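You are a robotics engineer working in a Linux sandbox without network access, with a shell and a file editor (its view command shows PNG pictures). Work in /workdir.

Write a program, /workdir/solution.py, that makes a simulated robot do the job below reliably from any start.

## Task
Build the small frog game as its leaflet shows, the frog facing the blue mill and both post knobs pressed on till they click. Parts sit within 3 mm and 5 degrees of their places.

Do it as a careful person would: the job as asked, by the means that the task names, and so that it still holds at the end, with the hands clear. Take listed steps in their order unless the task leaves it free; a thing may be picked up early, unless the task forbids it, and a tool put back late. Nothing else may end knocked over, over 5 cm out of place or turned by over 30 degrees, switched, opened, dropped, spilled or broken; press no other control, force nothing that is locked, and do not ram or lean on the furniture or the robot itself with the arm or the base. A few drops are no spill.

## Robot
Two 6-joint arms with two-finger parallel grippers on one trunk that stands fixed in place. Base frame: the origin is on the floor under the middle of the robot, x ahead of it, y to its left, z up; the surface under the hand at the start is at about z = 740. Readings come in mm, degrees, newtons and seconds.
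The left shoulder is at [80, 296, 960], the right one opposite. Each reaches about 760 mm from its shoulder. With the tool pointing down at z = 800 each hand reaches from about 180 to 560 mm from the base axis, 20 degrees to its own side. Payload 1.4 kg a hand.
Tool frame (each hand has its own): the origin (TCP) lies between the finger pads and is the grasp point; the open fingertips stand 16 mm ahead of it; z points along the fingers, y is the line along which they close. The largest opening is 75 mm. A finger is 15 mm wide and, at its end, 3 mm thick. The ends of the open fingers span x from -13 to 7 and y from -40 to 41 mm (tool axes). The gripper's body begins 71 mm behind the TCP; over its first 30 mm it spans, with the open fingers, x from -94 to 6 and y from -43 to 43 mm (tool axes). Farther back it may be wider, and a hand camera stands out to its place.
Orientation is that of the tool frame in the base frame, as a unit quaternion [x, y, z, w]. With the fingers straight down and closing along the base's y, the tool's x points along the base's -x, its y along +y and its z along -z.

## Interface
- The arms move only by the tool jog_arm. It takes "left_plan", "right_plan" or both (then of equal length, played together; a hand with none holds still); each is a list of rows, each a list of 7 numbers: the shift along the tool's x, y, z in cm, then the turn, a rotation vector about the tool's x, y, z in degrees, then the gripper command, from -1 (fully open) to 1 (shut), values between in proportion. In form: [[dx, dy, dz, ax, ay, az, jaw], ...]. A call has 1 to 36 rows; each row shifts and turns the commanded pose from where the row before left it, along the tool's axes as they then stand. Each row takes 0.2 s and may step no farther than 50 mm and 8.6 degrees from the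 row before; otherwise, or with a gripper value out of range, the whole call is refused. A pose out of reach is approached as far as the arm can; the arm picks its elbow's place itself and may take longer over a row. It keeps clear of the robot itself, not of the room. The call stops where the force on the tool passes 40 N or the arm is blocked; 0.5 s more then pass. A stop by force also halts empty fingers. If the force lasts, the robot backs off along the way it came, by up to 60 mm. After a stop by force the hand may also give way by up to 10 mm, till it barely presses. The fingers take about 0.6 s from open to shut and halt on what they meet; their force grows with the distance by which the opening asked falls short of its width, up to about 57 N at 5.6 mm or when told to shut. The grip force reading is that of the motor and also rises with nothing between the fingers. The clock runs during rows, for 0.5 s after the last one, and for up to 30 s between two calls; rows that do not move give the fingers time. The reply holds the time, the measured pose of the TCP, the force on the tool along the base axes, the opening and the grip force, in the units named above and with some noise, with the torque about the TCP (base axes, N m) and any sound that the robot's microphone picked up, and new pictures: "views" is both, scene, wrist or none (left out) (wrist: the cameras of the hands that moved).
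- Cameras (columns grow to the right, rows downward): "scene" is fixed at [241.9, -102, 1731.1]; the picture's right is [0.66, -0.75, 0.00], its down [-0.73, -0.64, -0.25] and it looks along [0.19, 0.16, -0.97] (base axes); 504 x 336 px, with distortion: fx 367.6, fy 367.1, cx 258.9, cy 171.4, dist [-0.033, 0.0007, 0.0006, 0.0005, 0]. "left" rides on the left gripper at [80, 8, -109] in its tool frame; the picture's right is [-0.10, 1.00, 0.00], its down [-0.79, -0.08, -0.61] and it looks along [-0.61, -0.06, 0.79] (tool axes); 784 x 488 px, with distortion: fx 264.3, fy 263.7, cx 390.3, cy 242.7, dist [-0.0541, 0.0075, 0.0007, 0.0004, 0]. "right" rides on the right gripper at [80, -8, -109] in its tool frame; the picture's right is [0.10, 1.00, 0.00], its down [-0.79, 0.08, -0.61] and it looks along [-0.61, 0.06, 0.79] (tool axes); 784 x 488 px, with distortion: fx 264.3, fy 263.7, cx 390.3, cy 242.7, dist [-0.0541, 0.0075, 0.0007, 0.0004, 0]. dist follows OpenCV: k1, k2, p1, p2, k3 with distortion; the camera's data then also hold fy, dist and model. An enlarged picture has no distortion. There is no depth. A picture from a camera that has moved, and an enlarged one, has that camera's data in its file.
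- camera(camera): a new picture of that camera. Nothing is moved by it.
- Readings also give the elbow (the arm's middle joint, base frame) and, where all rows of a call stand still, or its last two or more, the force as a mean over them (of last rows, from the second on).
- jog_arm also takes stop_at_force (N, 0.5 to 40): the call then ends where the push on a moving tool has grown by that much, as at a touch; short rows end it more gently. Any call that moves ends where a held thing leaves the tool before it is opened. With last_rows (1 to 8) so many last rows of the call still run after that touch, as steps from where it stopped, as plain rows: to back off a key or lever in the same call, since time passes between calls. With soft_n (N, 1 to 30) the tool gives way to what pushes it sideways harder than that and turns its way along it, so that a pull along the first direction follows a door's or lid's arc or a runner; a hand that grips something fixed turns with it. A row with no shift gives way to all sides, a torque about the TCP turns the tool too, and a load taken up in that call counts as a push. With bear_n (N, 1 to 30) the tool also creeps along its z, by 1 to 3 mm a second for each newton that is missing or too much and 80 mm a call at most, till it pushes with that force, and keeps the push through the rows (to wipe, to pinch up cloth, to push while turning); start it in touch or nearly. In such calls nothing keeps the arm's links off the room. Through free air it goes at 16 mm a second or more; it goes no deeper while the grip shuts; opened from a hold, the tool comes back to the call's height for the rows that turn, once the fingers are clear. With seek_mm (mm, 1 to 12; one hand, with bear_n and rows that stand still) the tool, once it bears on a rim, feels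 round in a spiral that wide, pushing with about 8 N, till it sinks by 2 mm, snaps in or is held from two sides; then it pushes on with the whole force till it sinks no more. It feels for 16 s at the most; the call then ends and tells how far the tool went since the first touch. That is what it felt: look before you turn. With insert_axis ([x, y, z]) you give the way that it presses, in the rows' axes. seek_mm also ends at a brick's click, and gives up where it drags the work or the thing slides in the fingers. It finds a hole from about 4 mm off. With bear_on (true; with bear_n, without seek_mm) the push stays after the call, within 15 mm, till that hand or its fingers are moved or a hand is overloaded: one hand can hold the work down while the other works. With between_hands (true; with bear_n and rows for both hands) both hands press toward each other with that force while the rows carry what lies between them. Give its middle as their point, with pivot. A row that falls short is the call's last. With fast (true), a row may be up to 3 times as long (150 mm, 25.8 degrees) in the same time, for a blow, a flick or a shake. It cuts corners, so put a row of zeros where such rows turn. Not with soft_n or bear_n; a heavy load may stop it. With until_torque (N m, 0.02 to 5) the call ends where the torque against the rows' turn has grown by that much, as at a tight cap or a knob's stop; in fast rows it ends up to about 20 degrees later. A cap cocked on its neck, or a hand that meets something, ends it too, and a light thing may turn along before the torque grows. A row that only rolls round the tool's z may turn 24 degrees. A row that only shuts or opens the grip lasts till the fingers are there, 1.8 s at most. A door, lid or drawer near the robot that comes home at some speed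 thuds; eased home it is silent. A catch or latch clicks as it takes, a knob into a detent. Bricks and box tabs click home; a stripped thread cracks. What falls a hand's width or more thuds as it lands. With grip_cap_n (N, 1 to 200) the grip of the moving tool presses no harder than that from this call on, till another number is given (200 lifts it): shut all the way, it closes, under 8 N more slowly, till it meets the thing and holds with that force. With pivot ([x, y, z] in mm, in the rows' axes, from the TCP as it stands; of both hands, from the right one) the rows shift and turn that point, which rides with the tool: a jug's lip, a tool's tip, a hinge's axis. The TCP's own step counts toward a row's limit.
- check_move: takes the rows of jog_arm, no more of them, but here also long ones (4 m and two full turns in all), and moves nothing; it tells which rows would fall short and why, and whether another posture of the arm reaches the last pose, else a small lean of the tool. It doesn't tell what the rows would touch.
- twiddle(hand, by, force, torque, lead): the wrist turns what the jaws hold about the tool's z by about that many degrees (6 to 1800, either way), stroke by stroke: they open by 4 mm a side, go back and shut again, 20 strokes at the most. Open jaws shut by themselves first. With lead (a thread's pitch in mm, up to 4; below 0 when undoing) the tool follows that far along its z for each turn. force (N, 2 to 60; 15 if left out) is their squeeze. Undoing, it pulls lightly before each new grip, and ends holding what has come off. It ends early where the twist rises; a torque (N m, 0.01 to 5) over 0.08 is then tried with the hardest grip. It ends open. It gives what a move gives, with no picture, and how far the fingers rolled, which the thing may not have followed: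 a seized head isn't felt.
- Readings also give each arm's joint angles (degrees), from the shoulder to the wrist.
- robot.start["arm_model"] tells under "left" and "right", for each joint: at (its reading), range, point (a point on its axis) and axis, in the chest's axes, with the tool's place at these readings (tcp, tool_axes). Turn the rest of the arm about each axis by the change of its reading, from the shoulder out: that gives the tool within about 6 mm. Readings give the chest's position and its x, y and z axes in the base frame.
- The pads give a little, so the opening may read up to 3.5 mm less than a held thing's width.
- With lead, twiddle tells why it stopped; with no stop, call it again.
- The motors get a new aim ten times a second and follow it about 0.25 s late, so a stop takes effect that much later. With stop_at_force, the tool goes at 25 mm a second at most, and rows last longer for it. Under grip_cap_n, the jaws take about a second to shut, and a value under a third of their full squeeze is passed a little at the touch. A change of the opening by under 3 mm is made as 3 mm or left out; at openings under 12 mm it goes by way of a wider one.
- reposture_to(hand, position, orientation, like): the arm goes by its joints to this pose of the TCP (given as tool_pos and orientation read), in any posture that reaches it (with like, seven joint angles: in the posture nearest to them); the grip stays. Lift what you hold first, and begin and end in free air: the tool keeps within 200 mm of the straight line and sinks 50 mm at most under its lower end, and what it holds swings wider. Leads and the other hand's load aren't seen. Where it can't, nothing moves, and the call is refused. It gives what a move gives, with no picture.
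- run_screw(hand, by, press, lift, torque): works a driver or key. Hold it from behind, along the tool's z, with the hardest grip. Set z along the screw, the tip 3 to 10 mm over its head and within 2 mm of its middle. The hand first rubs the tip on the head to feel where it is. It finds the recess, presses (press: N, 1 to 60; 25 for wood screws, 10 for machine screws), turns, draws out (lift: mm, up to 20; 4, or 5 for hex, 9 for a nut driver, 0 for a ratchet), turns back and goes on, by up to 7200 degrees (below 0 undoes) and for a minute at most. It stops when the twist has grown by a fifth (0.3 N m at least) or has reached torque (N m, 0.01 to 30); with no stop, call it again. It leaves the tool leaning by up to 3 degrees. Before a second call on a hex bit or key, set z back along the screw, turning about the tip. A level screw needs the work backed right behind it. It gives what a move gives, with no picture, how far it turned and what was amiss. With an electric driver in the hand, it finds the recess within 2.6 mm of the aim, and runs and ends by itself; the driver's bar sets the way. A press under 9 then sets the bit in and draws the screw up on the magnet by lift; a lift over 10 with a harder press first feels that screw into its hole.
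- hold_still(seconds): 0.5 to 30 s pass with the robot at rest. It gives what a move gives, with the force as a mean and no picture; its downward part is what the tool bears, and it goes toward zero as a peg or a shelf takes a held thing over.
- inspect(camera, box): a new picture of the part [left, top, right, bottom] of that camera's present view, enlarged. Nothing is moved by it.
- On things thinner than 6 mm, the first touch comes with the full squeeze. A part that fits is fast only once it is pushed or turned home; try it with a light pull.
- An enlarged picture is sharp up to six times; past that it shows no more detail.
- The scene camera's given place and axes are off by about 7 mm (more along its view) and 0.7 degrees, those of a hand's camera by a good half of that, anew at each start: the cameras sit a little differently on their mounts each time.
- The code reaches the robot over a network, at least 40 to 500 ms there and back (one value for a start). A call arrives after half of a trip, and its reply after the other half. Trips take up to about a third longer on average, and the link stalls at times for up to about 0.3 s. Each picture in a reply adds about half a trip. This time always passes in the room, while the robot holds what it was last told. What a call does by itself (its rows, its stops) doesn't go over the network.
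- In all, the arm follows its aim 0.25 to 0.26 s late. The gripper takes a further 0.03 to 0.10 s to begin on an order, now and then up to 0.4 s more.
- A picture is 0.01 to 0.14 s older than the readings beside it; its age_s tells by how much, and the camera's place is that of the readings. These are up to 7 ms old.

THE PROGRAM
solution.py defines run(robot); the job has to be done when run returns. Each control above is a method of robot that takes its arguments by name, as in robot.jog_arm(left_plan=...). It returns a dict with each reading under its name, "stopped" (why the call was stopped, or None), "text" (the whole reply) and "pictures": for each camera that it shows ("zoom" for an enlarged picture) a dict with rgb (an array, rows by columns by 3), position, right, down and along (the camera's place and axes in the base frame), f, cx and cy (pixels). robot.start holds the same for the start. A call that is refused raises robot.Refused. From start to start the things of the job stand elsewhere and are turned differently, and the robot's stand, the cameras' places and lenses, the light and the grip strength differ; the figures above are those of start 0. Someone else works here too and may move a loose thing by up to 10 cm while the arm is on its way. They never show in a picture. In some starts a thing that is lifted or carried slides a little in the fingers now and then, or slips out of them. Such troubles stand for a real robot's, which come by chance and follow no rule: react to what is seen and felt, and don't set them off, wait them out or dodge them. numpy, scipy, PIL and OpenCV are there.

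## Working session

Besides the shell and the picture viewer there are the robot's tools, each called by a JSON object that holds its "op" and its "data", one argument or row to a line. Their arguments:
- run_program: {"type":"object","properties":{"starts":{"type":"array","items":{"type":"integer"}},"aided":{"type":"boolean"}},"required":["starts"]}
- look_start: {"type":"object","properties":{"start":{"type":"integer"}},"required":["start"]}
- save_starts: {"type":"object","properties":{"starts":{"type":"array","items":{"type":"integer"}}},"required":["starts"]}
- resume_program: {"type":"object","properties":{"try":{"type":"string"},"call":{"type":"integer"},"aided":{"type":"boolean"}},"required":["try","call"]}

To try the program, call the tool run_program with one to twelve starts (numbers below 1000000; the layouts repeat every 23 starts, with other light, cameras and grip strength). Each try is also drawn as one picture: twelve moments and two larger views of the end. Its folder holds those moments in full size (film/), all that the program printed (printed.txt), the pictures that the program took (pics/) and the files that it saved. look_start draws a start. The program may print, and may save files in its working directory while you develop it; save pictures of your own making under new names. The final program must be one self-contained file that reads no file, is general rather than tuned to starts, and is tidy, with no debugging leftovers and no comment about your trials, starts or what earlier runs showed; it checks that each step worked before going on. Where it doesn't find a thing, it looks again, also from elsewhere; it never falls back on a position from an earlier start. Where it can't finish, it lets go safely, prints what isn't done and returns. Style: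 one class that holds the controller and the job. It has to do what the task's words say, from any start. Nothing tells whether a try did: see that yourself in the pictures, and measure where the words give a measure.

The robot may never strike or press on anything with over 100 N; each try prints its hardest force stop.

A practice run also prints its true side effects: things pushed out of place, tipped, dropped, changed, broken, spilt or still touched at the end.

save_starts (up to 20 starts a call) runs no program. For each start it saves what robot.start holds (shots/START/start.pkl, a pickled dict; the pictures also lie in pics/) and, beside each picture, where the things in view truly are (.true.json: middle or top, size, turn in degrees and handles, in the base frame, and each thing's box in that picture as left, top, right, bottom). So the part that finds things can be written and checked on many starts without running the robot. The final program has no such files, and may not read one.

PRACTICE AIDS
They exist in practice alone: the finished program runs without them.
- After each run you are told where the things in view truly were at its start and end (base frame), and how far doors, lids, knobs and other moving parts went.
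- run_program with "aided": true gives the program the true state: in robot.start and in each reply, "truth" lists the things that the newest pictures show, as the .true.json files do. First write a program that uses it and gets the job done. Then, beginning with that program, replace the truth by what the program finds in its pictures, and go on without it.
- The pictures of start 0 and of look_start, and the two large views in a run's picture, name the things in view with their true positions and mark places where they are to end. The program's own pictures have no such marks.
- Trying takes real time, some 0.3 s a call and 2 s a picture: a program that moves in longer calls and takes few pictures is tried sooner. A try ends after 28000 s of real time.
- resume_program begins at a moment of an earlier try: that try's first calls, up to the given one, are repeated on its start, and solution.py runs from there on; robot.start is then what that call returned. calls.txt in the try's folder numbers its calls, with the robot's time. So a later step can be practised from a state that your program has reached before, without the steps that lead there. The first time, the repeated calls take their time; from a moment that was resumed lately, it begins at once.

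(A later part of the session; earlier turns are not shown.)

```bash
cd /workdir && ls -la src dev runs | head -100 && wc -l src/*.py && cat dev/hooks.py dev/e5.py build.sh dev/ed.py
```

```text
dev:
total 82004
drwxr-xr-x 2 agent agent     4096 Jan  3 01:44 .
drwxr-xr-x 8 agent agent     4096 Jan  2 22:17 ..
-rw-r--r-- 1 agent agent     3800 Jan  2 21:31 base_fit.pkl
-rw-r--r-- 1 agent agent     6331 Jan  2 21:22 basic.py
-rw-r--r-- 1 agent agent   362984 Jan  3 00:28 body.pkl
-rw-r--r-- 1 agent agent   562885 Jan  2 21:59 cal.pkl
-rw-r--r-- 1 agent agent     1442 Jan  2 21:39 e1.py
-rw-r--r-- 1 agent agent     1072 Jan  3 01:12 e10.py
-rw-r--r-- 1 agent agent     2603 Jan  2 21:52 e2.py
-rw-r--r-- 1 agent agent     3659 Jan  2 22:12 e3.py
-rw-r--r-- 1 agent agent     1905 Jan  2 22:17 e4.py
-rw-r--r-- 1 agent agent      153 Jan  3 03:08 e5.py
-rw-r--r-- 1 agent agent     1002 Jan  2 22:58 e6.py
-rw-r--r-- 1 agent agent      794 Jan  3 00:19 e7.py
-rw-r--r-- 1 agent agent      857 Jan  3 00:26 e8.py
-rw-r--r-- 1 agent agent      916 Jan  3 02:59 e9.py
-rw-r--r-- 1 agent agent      723 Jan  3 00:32 ed.py
-rw-r--r-- 1 agent agent    13813 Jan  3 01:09 errs1.pkl
-rw-r--r-- 1 agent agent     1551 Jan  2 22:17 fake.py
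-rw-r--r-- 1 agent agent      999 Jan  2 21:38 frog0.pkl
-rw-r--r-- 1 agent agent 41346651 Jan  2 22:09 frog1.pkl
-rw-r--r-- 1 agent agent 41346763 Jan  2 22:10 frog2.pkl
-rw-r--r-- 1 agent agent     3295 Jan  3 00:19 hooks.py
-rw-r--r-- 1 agent agent      453 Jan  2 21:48 lay.py
-rw-r--r-- 1 agent agent     4218 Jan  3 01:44 lib.py
-rw-r--r-- 1 agent agent     4691 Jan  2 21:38 models.py
-rw-r--r-- 1 agent agent      885 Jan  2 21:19 mont.py
-rw-r--r-- 1 agent agent      797 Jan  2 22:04 mount.pkl
-rw-r--r-- 1 agent agent      491 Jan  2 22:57 mount15.pkl
-rw-r--r-- 1 agent agent      609 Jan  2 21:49 r2.py
-rw-r--r-- 1 agent agent      249 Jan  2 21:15 reach.py
-rw-r--r-- 1 agent agent     1126 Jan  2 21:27 rect.py
-rw-r--r-- 1 agent agent      494 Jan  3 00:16 sh.py
-rw-r--r-- 1 agent agent     4810 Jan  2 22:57 sight15.pkl
-rw-r--r-- 1 agent agent      890 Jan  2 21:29 t1.py
-rw-r--r-- 1 agent agent      975 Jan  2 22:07 t10.py
-rw-r--r-- 1 agent agent     1445 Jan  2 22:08 t11.py
-rw-r--r-- 1 agent agent     1797 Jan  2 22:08 t12.py
-rw-r--r-- 1 agent agent     3212 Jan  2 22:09 t13.py
-rw-r--r-- 1 agent agent     1898 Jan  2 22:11 t14.py
-rw-r--r-- 1 agent agent     1634 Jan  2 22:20 t15.py
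-rw-r--r-- 1 agent agent      349 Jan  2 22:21 t16.py
-rw-r--r-- 1 agent agent      492 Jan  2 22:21 t17.py
-rw-r--r-- 1 agent agent      170 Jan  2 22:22 t18.py
-rw-r--r-- 1 agent agent     1488 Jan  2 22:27 t19.py
-rw-r--r-- 1 agent agent      983 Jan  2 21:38 t2.py
-rw-r--r-- 1 agent agent     1198 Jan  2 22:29 t20.py
-rw-r--r-- 1 agent agent     2320 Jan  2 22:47 t21.py
-rw-r--r-- 1 agent agent     1254 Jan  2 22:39 t22.py
-rw-r--r-- 1 agent agent      790 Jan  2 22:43 t23.py
-rw-r--r-- 1 agent agent      769 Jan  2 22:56 t24.py
-rw-r--r-- 1 agent agent     1378 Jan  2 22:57 t25.py
-rw-r--r-- 1 agent agent      833 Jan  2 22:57 t26.py
-rw-r--r-- 1 agent agent     1346 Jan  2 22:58 t27.py
-rw-r--r-- 1 agent agent     1723 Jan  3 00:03 t28.py
-rw-r--r-- 1 agent agent      414 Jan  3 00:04 t29.py
-rw-r--r-- 1 agent agent      952 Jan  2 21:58 t3.py
-rw-r--r-- 1 agent agent      665 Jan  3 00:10 t30.py
-rw-r--r-- 1 agent agent      741 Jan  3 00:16 t31.py
-rw-r--r-- 1 agent agent      747 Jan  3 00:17 t32.py
-rw-r--r-- 1 agent agent      410 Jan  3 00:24 t33.py
-rw-r--r-- 1 agent agent     3476 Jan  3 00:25 t34.py
-rw-r--r-- 1 agent agent      763 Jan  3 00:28 t35.py
-rw-r--r-- 1 agent agent     1160 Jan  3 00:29 t36.py
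-rw-r--r-- 1 agent agent      396 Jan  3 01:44 t37.py
-rw-r--r-- 1 agent agent      528 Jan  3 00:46 t38.py
-rw-r--r-- 1 agent agent     1268 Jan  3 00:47 t39.py
-rw-r--r-- 1 agent agent     1441 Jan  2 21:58 t4.py
-rw-r--r-- 1 agent agent      334 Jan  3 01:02 t40.py
-rw-r--r-- 1 agent agent      727 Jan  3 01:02 t41.py
-rw-r--r-- 1 agent agent     1168 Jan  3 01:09 t42.py
-rw-r--r-- 1 agent agent     1697 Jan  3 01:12 t43.py
-rw-r--r-- 1 agent agent     2014 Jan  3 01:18 t44.py
-rw-r--r-- 1 agent agent      352 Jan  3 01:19 t45.py
-rw-r--r-- 1 agent agent     1896 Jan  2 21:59 t5.py
-rw-r--r-- 1 agent agent     1716 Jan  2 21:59 t6.py
-rw-r--r-- 1 agent agent      625 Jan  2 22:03 t7.py
-rw-r--r-- 1 agent agent     2612 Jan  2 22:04 t8.py
-rw-r--r-- 1 agent agent     1200 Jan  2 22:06 t9.py
-rw-r--r-- 1 agent agent     4918 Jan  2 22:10 tools.py

runs:
total 144
drwxr-xr-x 36 agent agent 4096 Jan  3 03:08 .
drwxr-xr-x  8 agent agent 4096 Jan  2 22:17 ..
drwxr-xr-x  3 agent agent 4096 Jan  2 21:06 002_start1
drwxr-xr-x  4 agent agent 4096 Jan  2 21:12 004_start0
drwxr-xr-x  4 agent agent 4096 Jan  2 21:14 005_start13
drwxr-xr-x  4 agent agent 4096 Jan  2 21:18 006_start22
drwxr-xr-x  4 agent agent 4096 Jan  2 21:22 007_start10
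drwxr-xr-x  4 agent agent 4096 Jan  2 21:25 008_start10
drwxr-xr-x  4 agent agent 4096 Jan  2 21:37 009_start11
drwxr-xr-x  4 agent agent 4096 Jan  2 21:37 009_start12
drwxr-xr-x  4 agent agent 4096 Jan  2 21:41 010_start11
drwxr-xr-x  4 agent agent 4096 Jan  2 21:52 011_start0
drwxr-xr-x  4 agent agent 4096 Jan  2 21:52 011_start19
drwxr-xr-x  4 agent agent 4096 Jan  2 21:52 011_start5
drwxr-xr-x  4 agent agent 4096 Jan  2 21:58 012_start0
    95 src/a_math.py
   167 src/b_shapes.py
   217 src/c_kit.py
   172 src/d_vision.py
   115 src/e_arm.py
   225 src/f_find.py
   409 src/g_robot.py
   125 src/h_map.py
   138 src/i_plan.py
   229 src/j_hands.py
    71 src/k_job.py
  1963 total
import pickle, time, os, traceback
np.set_printoptions(precision=1,suppress=True,linewidth=200,legacy='1.25')
_mv=make_view
def make_view(p,b=np.ones(3)):
    v=_mv(p,b); v.raw=p['rgb']; return v
def pack(v): return {**{k:x for k,x in vars(v).items() if k not in('like','arm','hand','rgb','free')},'arm':v.arm.name,'balance':v.arm.balance,'mount':inverse(v.hand[0][1]),'gap':v.gap}
class Logged:
    def __init__(s,r): s.r=r; s.start=r.start; s.Refused=r.Refused; s.log=[]; s.g=None
    def __getattr__(s,name):
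        def call(**k):
            out=getattr(s.r,name)(**k); s.log.append((name,k,{a:b for a,b in out.items() if a!='pictures'},s.g and {h:a.aim for h,a in s.g.arms.items()})); return out
        return call
def describe(p): return '(%.0f %.0f %.0f y%.0f t%.0f)'%(*p[:3,3],np.degrees(np.arctan2(p[1,0],p[0,0])),np.degrees(np.arccos(np.clip(p[2,2],-1,1))))
class Dev(FrogGame):
    shots=[]
    def view_of(s,arm,picture):
        v=FrogGame.view_of(s,arm,picture); v.gap=arm.gap
        s.shots.append(dict(pack(v),call=len(s.robot.log),things=[(t.kind,t.pose) for t in s.things],held=arm.held and arm.held.kind)); return v
    def save(s):
        d={k:v for k,v in vars(s).items() if k not in('robot','reply','sightings','arms','things','base')}
        d['things']=[{k:v for k,v in vars(t).items() if k!='model'} for t in s.things]
        d['arms']={h:{k:v for k,v in vars(a).items() if k not in('other','view','held')} for h,a in s.arms.items()}
        pickle.dump(d,open('state_%03d.pkl'%len(s.robot.log),'wb'))
    def load(s,path,see=True):
        d=pickle.load(open(path,'rb'))
        for h,a in d.pop('arms').items(): vars(s.arms[h]).update(a)
        s.things=[Record(model=KIT[t['kind']],**t) for t in d.pop('things')]; s.base=[t for t in s.things if t.kind=='base'][0]; vars(s).update(d)
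        if see:
            for a in s.arms.values(): s.see(a)
    def pick(s,m):
        s.save(); T=m.start@m.grip.pose
        print('== call %d t=%.0f cpu=%.0f PICK %s %s w%.0f d%.0f sq%d c%.1f tilt %.0f from %s to %s'%(len(s.robot.log),s.reply['clock'],time.process_time(),m.thing.kind,m.arm.name,m.grip.width,m.grip.depth,m.grip.square,m.cost,np.degrees(np.arccos(-T[2,2])),describe(m.start),m.seat if m.seat is not None else describe(m.goal)))
        FrogGame.pick(s,m)
    def take_stock(s,views):
        print('survey',len(views),len(s.sightings),round(s.misfit),s.base_moves,s.reply['clock']); FrogGame.take_stock(s,views); print('stock',' '.join(t.kind+describe(t.pose@pose(t.model.middle)) for t in s.things),'missing',s.missing()); s.save()
def dev_run(robot,job):
    L=Logged(robot); resume='arm_model' not in robot.start or 'scene' not in robot.start.get('pictures',{})
    if resume: L.start=pickle.load(open('/workdir/runs/%s/log.pkl'%RESUME[0],'rb'))[0]; L.log=[('',{},{},None)]*RESUME[1]
    g=L.g=Dev(L); g.resumed=resume
    if resume: g.load('/workdir/runs/%s/state_%03d.pkl'%RESUME); g.resumed=True
    try: job(g)
    except Exception as e: print("EXC",repr(e),[(f.name,f.lineno) for f in traceback.extract_tb(e.__traceback__)][2:])
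    finally:
        print('end call %d t=%.0f cpu=%.0f'%(len(L.log),g.reply.get('clock',0),time.process_time()))
        pickle.dump((L.start,L.log),open('log.pkl','wb')); pickle.dump(g.shots,open('shots.pkl','wb'))
RESUME=("026_start1",77)
def job(g):
    if g.resumed: g.survey=lambda:None; g.take_stock=lambda v:None
    g.build()
def run(robot): dev_run(robot,job)
#!/bin/bash
# usage: build.sh [dev tail file]
cd /workdir; python3 - "$@" <<'P'
import sys,glob
parts=[open(f).read().strip('\n') for f in sorted(glob.glob('src/*.py'))+sys.argv[1:]]
out=parts[0]
for p in parts[1:]: out+=('\n\n' if p.startswith('    ') else '\n\n\n')+p
open('solution.py','w').write(out+'\n')
P
def sub(f,a,b,n=1):
    f='/workdir/src/'+[x for x in sorted(__import__('os').listdir('/workdir/src')) if x.startswith(f)][0]
    s=open(f).read(); assert a in s,(f,a); open(f,'w').write(s.replace(a,b) if n==0 else s.replace(a,b,n))
def redef(f,name,text):
    """replace the def/method of that name"""
    import re
    f='/workdir/src/'+[x for x in sorted(__import__('os').listdir('/workdir/src')) if x.startswith(f)][0]
    s=open(f).read(); m=re.search(r'^( *)def %s\('%name,s,re.M); ind=m.group(1)
    e=re.search(r'\n\n+(?=%s\S|\S)'%ind,s[m.start():]); end=m.start()+e.start() if e else len(s.rstrip('\n'))
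    open(f,'w').write(s[:m.start()]+text.strip('\n')+s[end:] if text else s[:m.start()]+s[end:].lstrip('\n'))
```

```bash
cd /workdir && cat src/c_kit.py src/g_robot.py
```

```text
# ---------------------------------------------------------------- the kit
# A model stands on z = 0. The base's x runs along its width and its tall posts are at +y.

TABLE, DECK, RAIL = 740.0, 44.0, 134.0
HALF_TURN = [np.eye(4), spin(180 * Z)]
PEG_HOLES = [(0, 5, 15.2), (0, 75, 11.2)] + [(x, y, 9.2) for x in (-17, 17) for y in (-98, -53)]
ROUND_HOLES = ((0, -50), (-58, 30), (58, 30))
SLOTS = [pose((0, y, 10)) for y in (-38, 0, 38)]


def peg(x, half, top):
    return convex([(x + a * w, b * w, z) for a in (-1, 1) for b in (-1, 1)
                   for w, z in ((half - 1.9, 0), (half, 2), (half, top))], YELLOW)


def slot_wall(middle, side, gap, width, top):
    """Section of one wall of a slot in the base, with its lead-in at the top."""
    return [(middle + side * a, z) for a, z in
            ((gap, DECK), (gap + width, DECK), (gap + width, top), (gap + 2, top), (gap, top - 3))]


def base_shape():
    pieces = [block((-110, 110), (-95, 95), (30, DECK), GREEN, 0.2), block((-110, 110), (-87, 95), (0, 30), RED, 0.5),
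              block((-102, 102), (-95, -87), (0, 14), RED, 0.5)]
    rims = [rim(square(0, 30, 15.1), DECK, GREEN)] + [rim(ring(15.1, 24) + hole, DECK, GREEN) for hole in ROUND_HOLES]
    for s in (-1, 1):
        pieces += [block((s * 88, s * 110), (-95, -73), (DECK, DECK + 30), RED, 0.8),
                   block((s * 88, s * 110), (73, 95), (DECK, RAIL), RED, 0.8),
                   lathe([(4, RAIL), (4, 154), (1.5, 157)], 2, (s * 99, 84), WOOD, 16)]
        for t in (-1, 1):
            pieces += [prism(slot_wall(s * 99, t, 4.5, 5, DECK + 30), 1, (-73, -65), RED),
                       prism(slot_wall(s * 99, t, 4.5, 5, DECK + 30), 1, (65, 73), RED),
                       prism(slot_wall(84, t, 4.5, 5, DECK + 86), 0, (s * 80, s * 88), RED),
                       prism(slot_wall(-50, t, 3, 5, DECK + 29), 0, (s * 19, s * 23), YELLOW)]
        rims += [rim(square(s * x, -50, 9.1), DECK, GREEN) for x in (41, 75)]
    return shape(pieces, rims)


def frog_shape():
    body = lathe([(14, 11.5), (20, 17), (21.3, 24), (20.7, 31), (17.7, 36.5), (11, 40.6), (3, 42.5)], 2, (0, 0.2), YELLOW, 24)
    pieces = [peg(0, 7, 16), convex(body.points * (1, 1.05, 1), YELLOW),
              block((-15.9, 15.9), (-32.9, -9), (20.3, 24.6), YELLOW, 1.4),
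              block((-15.9, 15.9), (0, 25.9), (-2.6, 2.6), YELLOW, 1.4, pose((0, -32, 44.9), turn(-19 * X))),
              block((-12.9, 12.9), (-23.7, -12), (25.2, 38.2), PLAIN, 1.5)]
    for s in (-1, 1):
        pieces += [oval((s * 19, 8, 19.1), (6.5, 14.9, 9.2), YELLOW), oval((s * 16, -20, 15.1), (4.9, 7.9, 4), YELLOW),
                   oval((s * 10, -16, 46.7), (5.3, 5.3, 5.3), YELLOW)]
    return shape(pieces, spacing=3)


def mill_shape():
    return shape([lathe([(2.2, -27), (2.5, -26.7), (2.5, 26.7), (2.2, 27)], 0, (0, 12.7), PLAIN, 12)]
                 + [block((-17.5, 17.5), (-17, 17), (-1, 1), BLUE, 0.2, pose(12.7 * Z, turn(a * X))) for a in (45, -45)], spacing=3)


def bridge_shape():
    return shape([block((-23, 23), (-6, 6), (31.5, 40), YELLOW, 2)] + [peg(x, 4, 11.4) for x in (-17, 17)]
                 + [block((x - 6, x + 6), (-6, 6), (11.4, 31.5), YELLOW, 0.6) for x in (-17, 17)], spacing=3)


def sun_shape():
    return shape([peg(0, 5, 11.4), block((-9, 9), (-6, 6), (11.4, 15.5), YELLOW, 0.8),
                  lathe([(18.7, -5.1), (20, -3.9), (20, 3.9), (18.7, 5.1)], 1, (0, 32.9), YELLOW, 24)], spacing=3)


def knob_shape():
    return shape([lathe([(10.7, 0), (10.7, 12)], 2, (0, 0), CREAM, 24),
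                  lathe([(10.5, 12), (11.5, 15.6), (8.2, 23.1), (2, 26)], 2, (0, 0), CREAM, 24)], spacing=3)


def rail_shape():
    return shape([block((-112, 112), (-12, 12), (0, 13), GREEN, 0.2)],
                 [rim(outline, 13, GREEN) for outline in (square(0, 0, 11), ring(4.6, 16) + (99, 0), ring(4.6, 16) - (99, 0))], 5)


def board_holder_shape():
    return shape([block((-75, 75), (-52.5, 52.5), (0, 10), WOOD, 0.8)]
                 + [block((x - 7.7, x + 7.7), (y + s * 5, y + s * 11.5), (10, 28), WOOD, 0.5)
                    for x in (-45.3, 45.3) for y in (-38, 0, 38) for s in (-1, 1)])


def peg_holder_shape():
    return shape([block((-30, 30), (-115, 95), (0, 24), WOOD, 0.2), block((-30, 30), (95, 115), (0, 11), WOOD, 0.2)],
                 [rim(square(*hole), 24, WOOD) for hole in PEG_HOLES])


def described(model, colour, same=(np.eye(4),), **more):
    """The model with its main colour, the turns that leave it looking the same, and what else is known of it."""
    vars(model).update(colour_of=colour, same=np.array(same), **more)
    return model


# slices: level cuts, each (colour, z), by which it is searched for.
# seats: the part's poses on the base. lift: how far above its seat it first meets the base.
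# pinches: where it may be gripped, each (middle, closing axis, width, what that grip costs).
# rests: turns from upright in which it may be put on the table, each with a cost.
UPRIGHT = 0 * Z
KIT = {
    "base": described(base_shape(), GREEN, slices=((GREEN, DECK - 3), (RED, DECK + 15), (RED, DECK + 65))),
    "board holder": described(board_holder_shape(), WOOD, HALF_TURN),
    "peg holder": described(peg_holder_shape(), WOOD, slices=((DARK, 24),), holes=np.array(PEG_HOLES)[:, :2]),
    "frog": described(
        frog_shape(), YELLOW, seats=[pose((0, 30, DECK - 11))], lift=11, rests=[(UPRIGHT, 1)],
        pinches=[((0, -15, 37), X, 38.5, 0), ((0, -4, 38), X, 38.5, 0.4), ((0, 8, 20), X, 51.2, 1)]),
    "mill": described(
        mill_shape(), BLUE, [half @ pose(12.7 * Z) @ spin(a * X) @ pose(-12.7 * Z) for half in HALF_TURN for a in (0, 90, 180, 270)],
        seats=[pose((0, -50, DECK + 22.5 - 12.7))], lift=9, rests=[(UPRIGHT, 0)],
        pinches=[((0, 0, 12.7), X, 54, 0), ((0, 0, 24), Y, 25.4, 0.8)]),
    "bridge": described(
        bridge_shape(), YELLOW, HALF_TURN, seats=[pose((x, -50, DECK - 11.4)) for x in (58, -58)], lift=11.4,
        rests=[(UPRIGHT, 2), (90 * X, 0), (180 * X, 0.7), (90 * Y, 1.5)],
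        pinches=[((0, 0, 35), Y, 12, 0), ((16, 0, 30), Y, 12, 0.3), ((0, 0, 30), X, 46, 0.2)]),
    "side board": described(
        shape([prism([(-72, 0), (72, 0), (72, 70), (42, 70), (-72, 30)], 1, (-4, 4), RED, 0.2)], spacing=5), RED,
        seats=[pose((x, 0, DECK), turn(90 * Z)) for x in (99, -99)], lift=30, rests=[(UPRIGHT, 1)],
        pinches=[((x, 0, min(45 + 0.35 * x, 58)), Y, 8, abs(x - 10) / 60) for x in (-45, -25, -5, 15, 35, 55)]),
    "back board": described(
        shape([block((-87, 87), (-4, 4), (0, 89), CREAM, 0.5)], spacing=5), CREAM, HALF_TURN,
        seats=[pose((0, 84, DECK))], lift=90, rests=[(UPRIGHT, 1.5)],
        pinches=[((x, 0, 78), Y, 8, abs(x) / 60) for x in (0, 25, 45, 60, 72)]),
    "rail": described(
        rail_shape(), GREEN, HALF_TURN, slices=((GREEN, 10),), seats=[pose((0, 84, RAIL))], lift=23, rests=[(UPRIGHT, 0)],
        pinches=[((x, 0, 8), Y, 24, abs(x) / 45) for x in (0, 25, 50, 75)]),
    "knob": described(
        knob_shape(), CREAM, [spin(a * Z) for a in range(0, 360, 15)], seats=[pose((x, 84, RAIL + 13)) for x in (99, -99)], lift=10,
        rests=[(UPRIGHT, 0), (90 * X, 9)], pinches=[((0, 0, 14), X, 23, 0)]),
    "sun": described(
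        sun_shape(), YELLOW, HALF_TURN, seats=[pose((0, 84, RAIL + 13 - 11.4))], lift=11.4, rests=[(UPRIGHT, 2), (92 * X, 0.3)],
        pinches=[((0, 0, 37), Y, 10.2, 0)] + [((0, 0, 32.9), turn(a * Y) @ X, 40, 0.3 + abs(a) / 50) for a in range(0, 46, 15)]),
}
BOARDS = described(shape([convex(carry(slot, piece.points), piece.colour, piece.fillet) for slot, kind in
                          zip(SLOTS, ("side board", "side board", "back board")) for piece in KIT[kind].pieces]),
                   RED, slices=((RED, 36), (RED, 60), (CREAM, 92)))
ORDER = ("frog", "mill", "bridge", "bridge", "side board", "side board", "back board", "rail", "knob", "knob", "sun")


# ---------------------------------------------------------------- the gripper, in the tool's frame

WIDEST = 75.1
BACK = pose((0, 0, -28))        # from a grip to where the hand starts its approach
FINGER = ((15.5, (-5, 5.5), (0, 2.3)), (-12, (-26, 6.5), (0, 7)), (-52, (-70, 6.5), (4, 23.5)), (-68, (-94, 6.5), (5, 24)))


def fingers(gap, sections=FINGER):
    return [piece for s in (-1, 1) for piece in loft([(z, xs, s * (gap / 2 + np.array(ys))) for z, xs, ys in sections], DARK)]


@functools.lru_cache(None)
def gripper(gap):
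    """What the gripper hides from its camera."""
    return shape(fingers(gap) + [block((-100, 14), (-62, 62), (-66, -170), DARK)])


@functools.lru_cache(None)
def hand_balls(gap):
    """Points on the fingers and balls round the rest of the hand, as rows of x, y, z and radius."""
    near, far = skin_of(fingers(gap, FINGER[:2]), 4.5), skin_of(fingers(gap, FINGER[1:]), 9)
    body = [(x, y, -85, 18) for x in np.linspace(-80, -8, 5) for y in np.linspace(-30, 30, 4)]
    body += [(-44, 0, z, 36) for z in (-115, -140)] + [(-44, 0, -175, 50)]
    body += [(x, 0, -122, 12) for x in (0, 20, 40, 60)] + [(84, y, -113, 15) for y in (-7, 7)]
    return np.vstack([np.c_[near, np.zeros(len(near))], np.c_[far, np.ones(len(far))], body])


def hand_at(tools, gap, load=None):
    """The balls of the hand, and the points of its load, at these tool poses."""
    balls = hand_balls(round(gap))
    if load is not None:
        balls = np.vstack([balls, np.c_[load, np.zeros(len(load))]])
    points = carry(tools, balls[:, :3])
    return np.concatenate([points, np.broadcast_to(balls[:, 3:], points.shape[:-1] + (1,))], -1)


def opening_for(width):
    return min(width + 15, WIDEST)


def hand_clears(model, tools, gap):
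    """The room between the hand and the model at each tool pose, given in the model's frame."""
    balls = hand_at(tools, gap)
    return (distance_to(model, balls[..., :3]) - balls[..., 3]).min(-1)


def joined(*tables):
    """Tables of equal columns, one after the other."""
    return Record(**{key: np.concatenate([vars(table)[key] for table in tables]) for key in vars(tables[0])})


def rows_of(table, which):
    return Record(**{key: column[which] for key, column in vars(table).items()})


@functools.lru_cache(None)
def grips_of(kind, askew=False):
    """The grips of a part: tool poses in its frame, of those that look the same one each, with widths and costs.

    Grips that are askew do not meet the part's faces squarely; they serve to fetch it from a tight place.
    """
    model, tables = KIT[kind], []
    twists = [(a, 0, b) for a in (-26, -13, 0, 13, 26) for b in (-36, -24, -12, 0, 12, 24, 36) if a or b] if askew else [0 * Z]
    for middle, axis, width, cost in model.pinches:
        poses, costs = [], []
        for angle, flip, (depth, more) in itertools.product(range(0, 360, 8), (1, -1), ((12.5, 0.9), (9, 0.3), (4, 0))):
            along = turn(angle * axis) @ unit(np.cross(axis, np.cross(axis, Z)))
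            tool = pose(middle - depth * along, np.c_[np.cross(flip * axis, along), flip * axis, along])
            if not poses or np.abs((model.same @ tool)[:, None] - poses).max((2, 3)).min() > 0.01:
                if hand_clears(model, tool, width + 3) > 0.3:
                    poses.append(tool)
                    costs.append((cost + more, depth))
        costs, depths = np.transpose(costs)
        for twist in twists:
            about = pose(depths[:, None] * Z)
            tools = poses @ about @ spin(twist) @ inverse(about)
            wide = min(width + norm(twist) // 12 * 6, WIDEST - 9)
            good = np.minimum(hand_clears(model, tools, opening_for(wide)), hand_clears(model, tools @ BACK, opening_for(wide))) > 3
            tables.append(rows_of(Record(pose=tools, width=np.full(len(tools), wide), depth=depths, cost=costs + norm(twist) / 12,
                                         square=np.full(len(tools), not askew)), good))
    return joined(*tables)
# ---------------------------------------------------------------- the controller and the job

FRICTION = np.array([0.17, 0.6, 0.4, 0.3, 0.4, 0.35])       # degrees by which a moving joint trails its aim
PARKED = {"left": np.array([12.0, -12, 100, 80, 0, 0]), "right": np.array([-12.0, -12, 100, 80, 0, 0])}
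HOVER = 5.0         # mm over its first touch at which a part is lined up
STANDING = np.diag(np.array([6, 6, 2.5, 2, 2, 4]) ** -2.0)   # how well the pose of a part on the map is known
REGRIP = 4.0        # what putting a part down and taking it anew costs in a plan


class Trouble(Exception):
    """A step did not work."""


class FrogGame:
    """Drives the two arms, keeps a map of the table and builds the game."""

    def __init__(self, robot):
        self.robot = robot
        self.random = np.random.default_rng(0)
        self.things = []
        self.base = None
        self.bare = None
        self.lost_at = np.array([400.0, 0.0, TABLE])
        self.clicked = False
        self.setbacks = 0
        self.pulled = False
        self.sightings = []
        self.base_moves = []
        self.arms = {hand: Record(name=hand, errors=np.zeros(18), bias=np.zeros(6), sense=np.zeros(6), adrift=True,
                                  jaw=-1.0, held=None, grip=None, width=0.0, lookouts=None) for hand in HANDS}
        self.note(robot.start)
        for arm in self.arms.values():
            view = make_view(robot.start["pictures"][arm.name])
            arm.other = self.arms[HANDS[arm.name == "left"]]
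            arm.aim, arm.balance = arm.read, grey_balance(view, arm.read)
            arm.told_mount = arm.mount = inverse(arm.read) @ view.camera

    # ------------------------------------------------------------ moving

    def note(self, reply):
        """Takes the readings of a reply."""
        self.reply = reply
        for hand, arm in self.arms.items():
            if hand + "_tool_pos" in reply:
                arm.gap, arm.force, arm.angles = (reply[hand + name] for name in ("_finger_gap", "_ft_force", "_joint angles"))
                self.follow(arm, pose(reply[hand + "_tool_pos"], Rotation.from_quat(reply[hand + "_orientation"]).as_matrix()))

    def follow(self, arm, read):
        """Takes a reading of the tool's pose."""
        arm.read, arm.joints = read, joints_for(arm.name, read) - arm.sense * PLAY
        if arm.held:
            arm.held.pose = self.tool(arm) @ arm.grip

    def tool(self, arm, joints=None):
        """The tool's true pose."""
        return true_tool(arm.name, arm.errors, arm.joints if joints is None else joints)

    def joints(self, arm, tools):
        return readings_for(arm.name, arm.errors, tools)

    def play(self, arm, path, **options):
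        """Leads the joints through the path, a row a step, aiming ahead by their friction. Tells whether it ran to its end."""
        turned_at, aims = arm.joints, []
        for joints in path:
            moving = np.abs(joints - turned_at) > 0.1
            arm.sense = np.where(moving, np.sign(joints - turned_at), arm.sense)
            turned_at = np.where(moving, joints, turned_at)
            aims.append(tool_at(arm.name, joints + arm.bias + arm.sense * (FRICTION + PLAY)))
< truncated lines 286-358 >
...ay, column) for column in fine.T], 1), marks

    def route(self, arm, goal):
        """Corners of a short joint path to the goal that keeps clear of everything."""
        start = arm.joints
        ends = np.minimum(self.room_on(arm, np.array([start, goal])), 14) - 1.5

        def clear(corners):
            path, marks = self.steps(arm, corners, 9)
            needed = np.minimum(14, np.minimum(ends[0] + 0.12 * marks, ends[1] + 0.12 * (marks[-1] - marks)))
            return (leeway(arm.name, path) > min(0, *leeway(arm.name, path[[0, -1]])) - 0.5).all() and all(
                (self.room_on(arm, path[k::4]) >= needed[k::4]).all() for k in range(min(4, len(path))))

        def above(joints, height):
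            risen = self.joints(arm, raised(self.tool(arm, joints), height))
            return risen if leeway(arm.name, risen) > 0 else joints + height * np.array([0, -0.2, 0.12, 0.04, 0, 0])

        heights = sorted(itertools.product((0, 30, 70, 120, 180), repeat=2), key=sum)
        options = [[start, above(start, a), above(goal, b), goal] for a, b in heights]
        for _ in range(150):
            a, b = self.random.uniform(10, 180, 2)
            wander = self.random.normal(size=(2, 6)) * (5, 4, 4, 5, 8, 10)
            options.append([start, above(start, a) + wander[0] * a / 120, above(goal, b) + wander[1] * b / 120, goal])
        for corners in options:
            if clear(corners):
                return corners
        return None

    def travel(self, arm, goal):
        """Takes the arm to these joint readings through free air."""
        self.anchor(arm)
        if room_between({arm.name: goal, arm.other.name: arm.other.joints}) < 25 and goal is not PARKED[arm.name]:
            self.park(arm.other)
        corners = self.route(arm, goal)
        if corners is None:
            if goal is PARKED[arm.name] or not self.park(arm.other):
                raise Trouble("no clear way for the %s arm" % arm.name)
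            return self.travel(arm, goal)
        path, _ = self.steps(arm, corners, 30 if arm.held else 40)
        path = np.vstack([path[:1] + (path[1] - path[0]) / 3, path[1:-1], path[-1:] + (path[-2] - path[-1]) / 4, path[-1:]])
        if not self.play(arm, path):
            raise Trouble("the %s arm was stopped on its way" % arm.name)
        self.learn_bias(arm, goal, 0.25)

    def park(self, arm):
        """Takes the arm out of the way; tells whether it had to move."""
        away = np.abs(arm.joints - PARKED[arm.name]).max() > 5
        if away:
            self.travel(arm, PARKED[arm.name])
        return away

    def glide(self, arm, goals, step=7.0, **options):
        """Takes the tool through the poses in straight lines, so many mm a row. Tells whether it was not stopped."""
        self.anchor(arm)
        tools = [self.tool(arm)]
        for goal in goals:
            count = int(max(np.array(apart(tools[-1], goal)) / (step, 2.5))) + 1
            tools += list(between(tools[-1], goal, np.arange(1, count + 1) / count))
        path = self.joints(arm, np.array(tools[1:]))
        if leeway(arm.name, path).min() < -1.5:
            raise Trouble("the %s arm does not reach" % arm.name)
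        return self.play(arm, path, **options)

    def home_in(self, arm, goal, way, points, tolerance):
        """Brings the tool to the pose along the way, again and again till the points, in its frame, are in line with their places."""
        for attempt in range(4):
            if not self.glide(arm, [moved(goal, np.r_[-7 * way, 0, 0, 0]), goal], 5):
                raise Trouble("the %s hand was stopped" % arm.name)
            self.learn_bias(arm, self.joints(arm, goal), 0.6)
            misses = carry(self.tool(arm), points) - carry(goal, points)
            if norm(np.cross(misses, way)).max() < tolerance * (1 + attempt / 4) and np.abs(misses @ way).max() < 3:
                return

    def relax(self, arm):
        """Takes the arm's aim back to where it stands, so that it presses on nothing."""
        self.anchor(arm)
        arm.sense = np.zeros(6)
        self.play(arm, np.array([arm.joints]))

    # ------------------------------------------------------------ looking

    def view_of(self, arm, picture):
        view = make_view(picture, arm.balance)
        self.follow(arm, view.camera @ inverse(arm.told_mount))
        view.arm, view.joints, view.camera = arm, arm.joints, self.camera(arm, arm.joints)
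        view.hand = [(gripper(round(arm.gap)), inverse(self.mount(arm)))]
        view.like = likeness(view.rgb)
        view.free = np.float32(1 - sheet(view, *view.hand[0], 3))
        return view

    def mount(self, arm, errors=None):
        return arm.mount @ moved(np.eye(4), (arm.errors if errors is None else errors)[12:])

    def camera(self, arm, joints, errors=None):
        """The camera's true pose."""
        errors = arm.errors if errors is None else errors
        return true_tool(arm.name, errors, joints) @ self.mount(arm, errors)

    def see(self, arm):
        arm.view = self.view_of(arm, self.robot.camera(camera=arm.name)["pictures"][arm.name])
        return arm.view

    def zoom(self, arm, point, radius):
        """An enlarged picture of a ball round the point."""
        inside = carry(inverse(self.camera(arm, arm.joints)), point)
        wide = arm.view
        half = np.clip(radius * wide.focal[0] * norm(inside) / max(inside[2], 30) ** 2, 41, 240) * wide.size / wide.size[1]
        middle = np.clip(project(wide, inside), half, wide.size - half)
        box = [int(value) for value in (*(middle - half), *(middle + half))]
        return self.view_of(arm, self.robot.inspect(camera=arm.name, box=box)["pictures"]["zoom"])

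    def sight(self, view, but=None):
        """The view, its camera's pose and all that may hide something in it."""
        others = [(model, view.camera @ at) for model, at in view.hand]
        return view, view.camera, others + [(t.model, t.pose) for t in self.things if t is not but]

    def calibrate_mount(self, arm):
        """Finds the camera's place on the hand from the open fingers' outline."""
        self.see(arm)
        model = shape(fingers(arm.gap, FINGER[:3]))
        sights = [(self.zoom(arm, carry(self.tool(arm), (0, 0, -10)), 48), arm.mount, [])]
        starts = [pose((x, y, x * 0.7)) for x in (-7, 0, 7) for y in (-7, 0, 7)]
        rough = max((fit(model, start, sights, 10, (10, 0.4), 500) for start in starts), key=lambda result: result.share)
        if rough.share > 0.25:
            arm.mount = inverse(fit(model, pose(rough.pose[:3, 3]), sights, 3, (8, 0.4), 900).pose) @ arm.mount

    def explain(self, moves):
        """The arms' errors and the base's places that best explain its sightings, if it was moved before these of them."""
        columns = {key: np.array([vars(s)[key] for s in self.sightings]) for key in vars(self.sightings[0])}
        sightings = Record(**columns, place=np.searchsorted(moves, np.arange(len(self.sightings)), "right"))
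        groups = [(arm, rows_of(sightings, sightings.hand == hand)) for hand, arm in self.arms.items() if hand in sightings.hand]
        doubt = np.r_[[1.3, 1, 1, 2.5, 2.5, 2.5], [12, 7, 5, 0.6, 1.2, 1.0], [1, 1, 1, 0.4, 0.4, 0.4]]
        middle, split = pose(60 * Z), 18 * len(groups)

        def bases(values):
            places = values[split:].reshape(-1, 3)
            return pose(np.c_[places[:, :2], np.full(len(places), TABLE)], turn(places[:, 2:] * Z))

        def misses(values):
            out = []
            for (arm, group), errors in zip(groups, values[:split].reshape(-1, 18)):
                seen = self.camera(arm, group.joints, errors) @ group.seen
                out += [(offset(bases(values)[group.place] @ middle, seen @ middle) / np.repeat((0.6, 0.15), 3)).ravel(), errors / doubt]
            return np.concatenate(out)

        firsts = [self.camera(self.arms[s.hand], s.joints) @ s.seen for s in (self.sightings[k] for k in [0, *moves])]
        start = np.r_[np.ravel([arm.errors for arm, _ in groups]), np.ravel([(*at[:2, 3], heading(at)) for at in firsts])]
        solution = least_squares(misses, start, loss="soft_l1", f_scale=2.0, x_scale="jac", max_nfev=14)
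        return Record(moves=moves, cost=solution.cost + 60 * len(moves), base=bases(solution.x)[-1],
                      errors=list(zip([arm for arm, _ in groups], solution.x[:split].reshape(-1, 18))))

    def calibrate(self, view):
        """Uses the base in this view to calibrate the arms, allowing for its having been moved."""
        at = self.find_base(view)
        if at is None:
            return
        self.base = self.base or self.add("base", at)
        self.sightings.append(Record(hand=view.arm.name, joints=view.joints, seen=inverse(view.camera) @ at))
        stories = [self.base_moves]
        if self.base_moves:
            stories.append(self.base_moves[:-1])
        if apart(at, self.base.pose)[0] > 12:
            stories.append(self.base_moves + [len(self.sightings) - 1])
        best = min(map(self.explain, stories), key=lambda story: story.cost)
        for arm, errors in best.errors:
            arm.errors = errors
        self.base_moves, self.base.pose = best.moves, best.base
        self.misfit = best.cost  # DEV

    def move_base(self, at):
        for thing in self.things:
            if thing.seat is not None:
                thing.pose = at @ inverse(self.base.pose) @ thing.pose
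        self.base.pose = at

    def add(self, kind, at):
        self.things.append(Record(kind=kind, model=KIT[kind], pose=at, seat=None))
        return self.things[-1]

    def find_base(self, view):
        """The base's pose as this view has it, or None."""
        model, sights = KIT["base"], [(view, view.camera, [o for o in self.sight(view, self.base)[2]])]
        results = []
        for start in ([self.base.pose] if self.base else []) + [None]:
            for at in [start] if start is not None else standing_poses(model, [view], [], 4):
                results += [fit(model, guess, sights, 20) for guess in (at, shifted_to_match(view, model, at, 30))]
            best = max(results, key=lambda result: result.score * result.share)
            if best.share > 0.42 and best.points > 120:
                return fit(model, best.pose, sights, 4, count=1500).pose
        return None

    def lookouts(self, arm):
        """Postures high over the table from which the camera looks down."""
        if arm.lookouts is None:
            joints = self.random.uniform((-65, -15, 16, 5, -45, -110), (65, 72, 125, 96, 45, 110), (90000, 6))
            tools = tool_at(arm.name, joints)
            points = carry(tools, [(0, 62, -68), (0, -62, -68), (-94, 62, -68), (-94, -62, -68), (0, 41, 16), (0, -41, 16), (95, 0, -110)])
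            lowest = points[..., 2].min(1)
            good = (lowest > TABLE + 185) & (lowest < TABLE + 290) & (tools[:, 2, 2] < -0.65)
            good &= (points[..., 0].min(1) > 150) & (points[..., 0].max(1) < 650) & (np.abs(points[..., 1]).max(1) < 480)
            arm.lookouts = joints[good & (leeway(arm.name, joints) > 3)][:2500]
        return arm.lookouts

    def seen_from(self, arm, joints, points):
        """How well each point shows from each posture, from 0 to 1, and the directions in which it is seen."""
        cameras = self.camera(arm, joints)
        inside = carry(inverse(cameras), points)
        pixels = project(arm.view, inside)
        free = sample(cv2.erode(arm.view.free, np.ones((25, 25), np.uint8)), pixels) * within(arm.view, pixels, 35) * (inside[..., 2] > 80)
        ways = unit(points - cameras[:, None, :3, 3])
        return free * ramp(norm(inside), 560, 300) * ramp(-ways[..., 2], 0.45, 0.8), ways

    def tour(self, points, times, most=8, arms=None, elbow=180):
        """Moves from lookout to lookout till each point has been seen so many times, from different sides.

        At each it yields the arm and how well each point shows from there. The elbow is bent by so many degrees at most.
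        """
        lacking, earlier = np.full(len(points), float(times)), []
        for _ in range(most):
            best = None
            for arm in arms or self.arms.values():
                joints = self.lookouts(arm)[self.lookouts(arm)[:, 2] < elbow]
                quality, ways = self.seen_from(arm, joints, points)
                gains = np.minimum(quality, lacking)
                for old_quality, old_ways in earlier:
                    gains *= 1 - np.minimum(2 * old_quality, 0.9) * ramp((ways * old_ways).sum(-1), 0.85, 0.97)
                gains = gains.sum(1) * (1 - 0.002 * np.abs(joints - arm.joints).max(1))
                for k in np.argsort(-gains)[:25]:
                    eye = self.camera(arm, joints[k])[:3, 3]
                    shown = ~np.any([hidden(t.model, carry(inverse(t.pose), eye), carry(inverse(t.pose), points))
                                     for t in self.things if t.model.radius > 80 and t.pose[2, 2] > 0.9] + [quality[k] == 0], 0)
                    gain = gains[k] * (quality[k] * lacking * shown).sum() / max((quality[k] * lacking).sum(), 1e-6)
                    if best is None or gain > best[0]:
                        best = gain, arm, joints[k], quality[k] * shown, ways[k]
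            gain, arm, joints, quality, ways = best
            if gain < 0.15:
                return
            self.travel(arm, joints)
            useful = quality * (lacking > 0.1)
            lacking = np.maximum(lacking - np.minimum(2 * quality, 1), 0)
            earlier.append((quality, ways))
            yield arm, useful

    def survey(self):
        """Calibrates both arms on the base and returns wide views of the whole table."""
        views = []
        grid = table_grid(50).reshape(-1, 3)
        for arm in self.arms.values():
            self.travel(arm, PARKED[arm.name] + (0, 10, -10, -15, 0, 0))
            self.calibrate_mount(arm)
        for arm in self.arms.values():
            self.park(arm.other)
            side = grid[(grid[:, 0] > 180) & (grid[:, 0] < 720) & (np.abs(grid[:, 1] - SHOULDER[arm.name][1] * 0.6) < 290)]
            for _ in self.tour(side, 3, most=6, arms=[arm]):
                views.append(self.see(arm))
                self.calibrate(views[-1])
            if self.base is None:
                continue
            corners = carry(self.base.pose, [(x, y, DECK + 35) for x in (-70, 70) for y in (-70, 50)])
            for count, elbow in ((6, 180), (8, 28)):
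                lacking = max(count - sum(s.hand == arm.name for s in self.sightings), 2)
                for _ in self.tour(corners, lacking, lacking, [arm], elbow):
                    views.append(self.see(arm))
                    self.calibrate(views[-1])
        if self.base is None:
            raise Trouble("the base is not in sight")
        for view in views:
            view.camera = self.camera(view.arm, view.joints)
        return views
```

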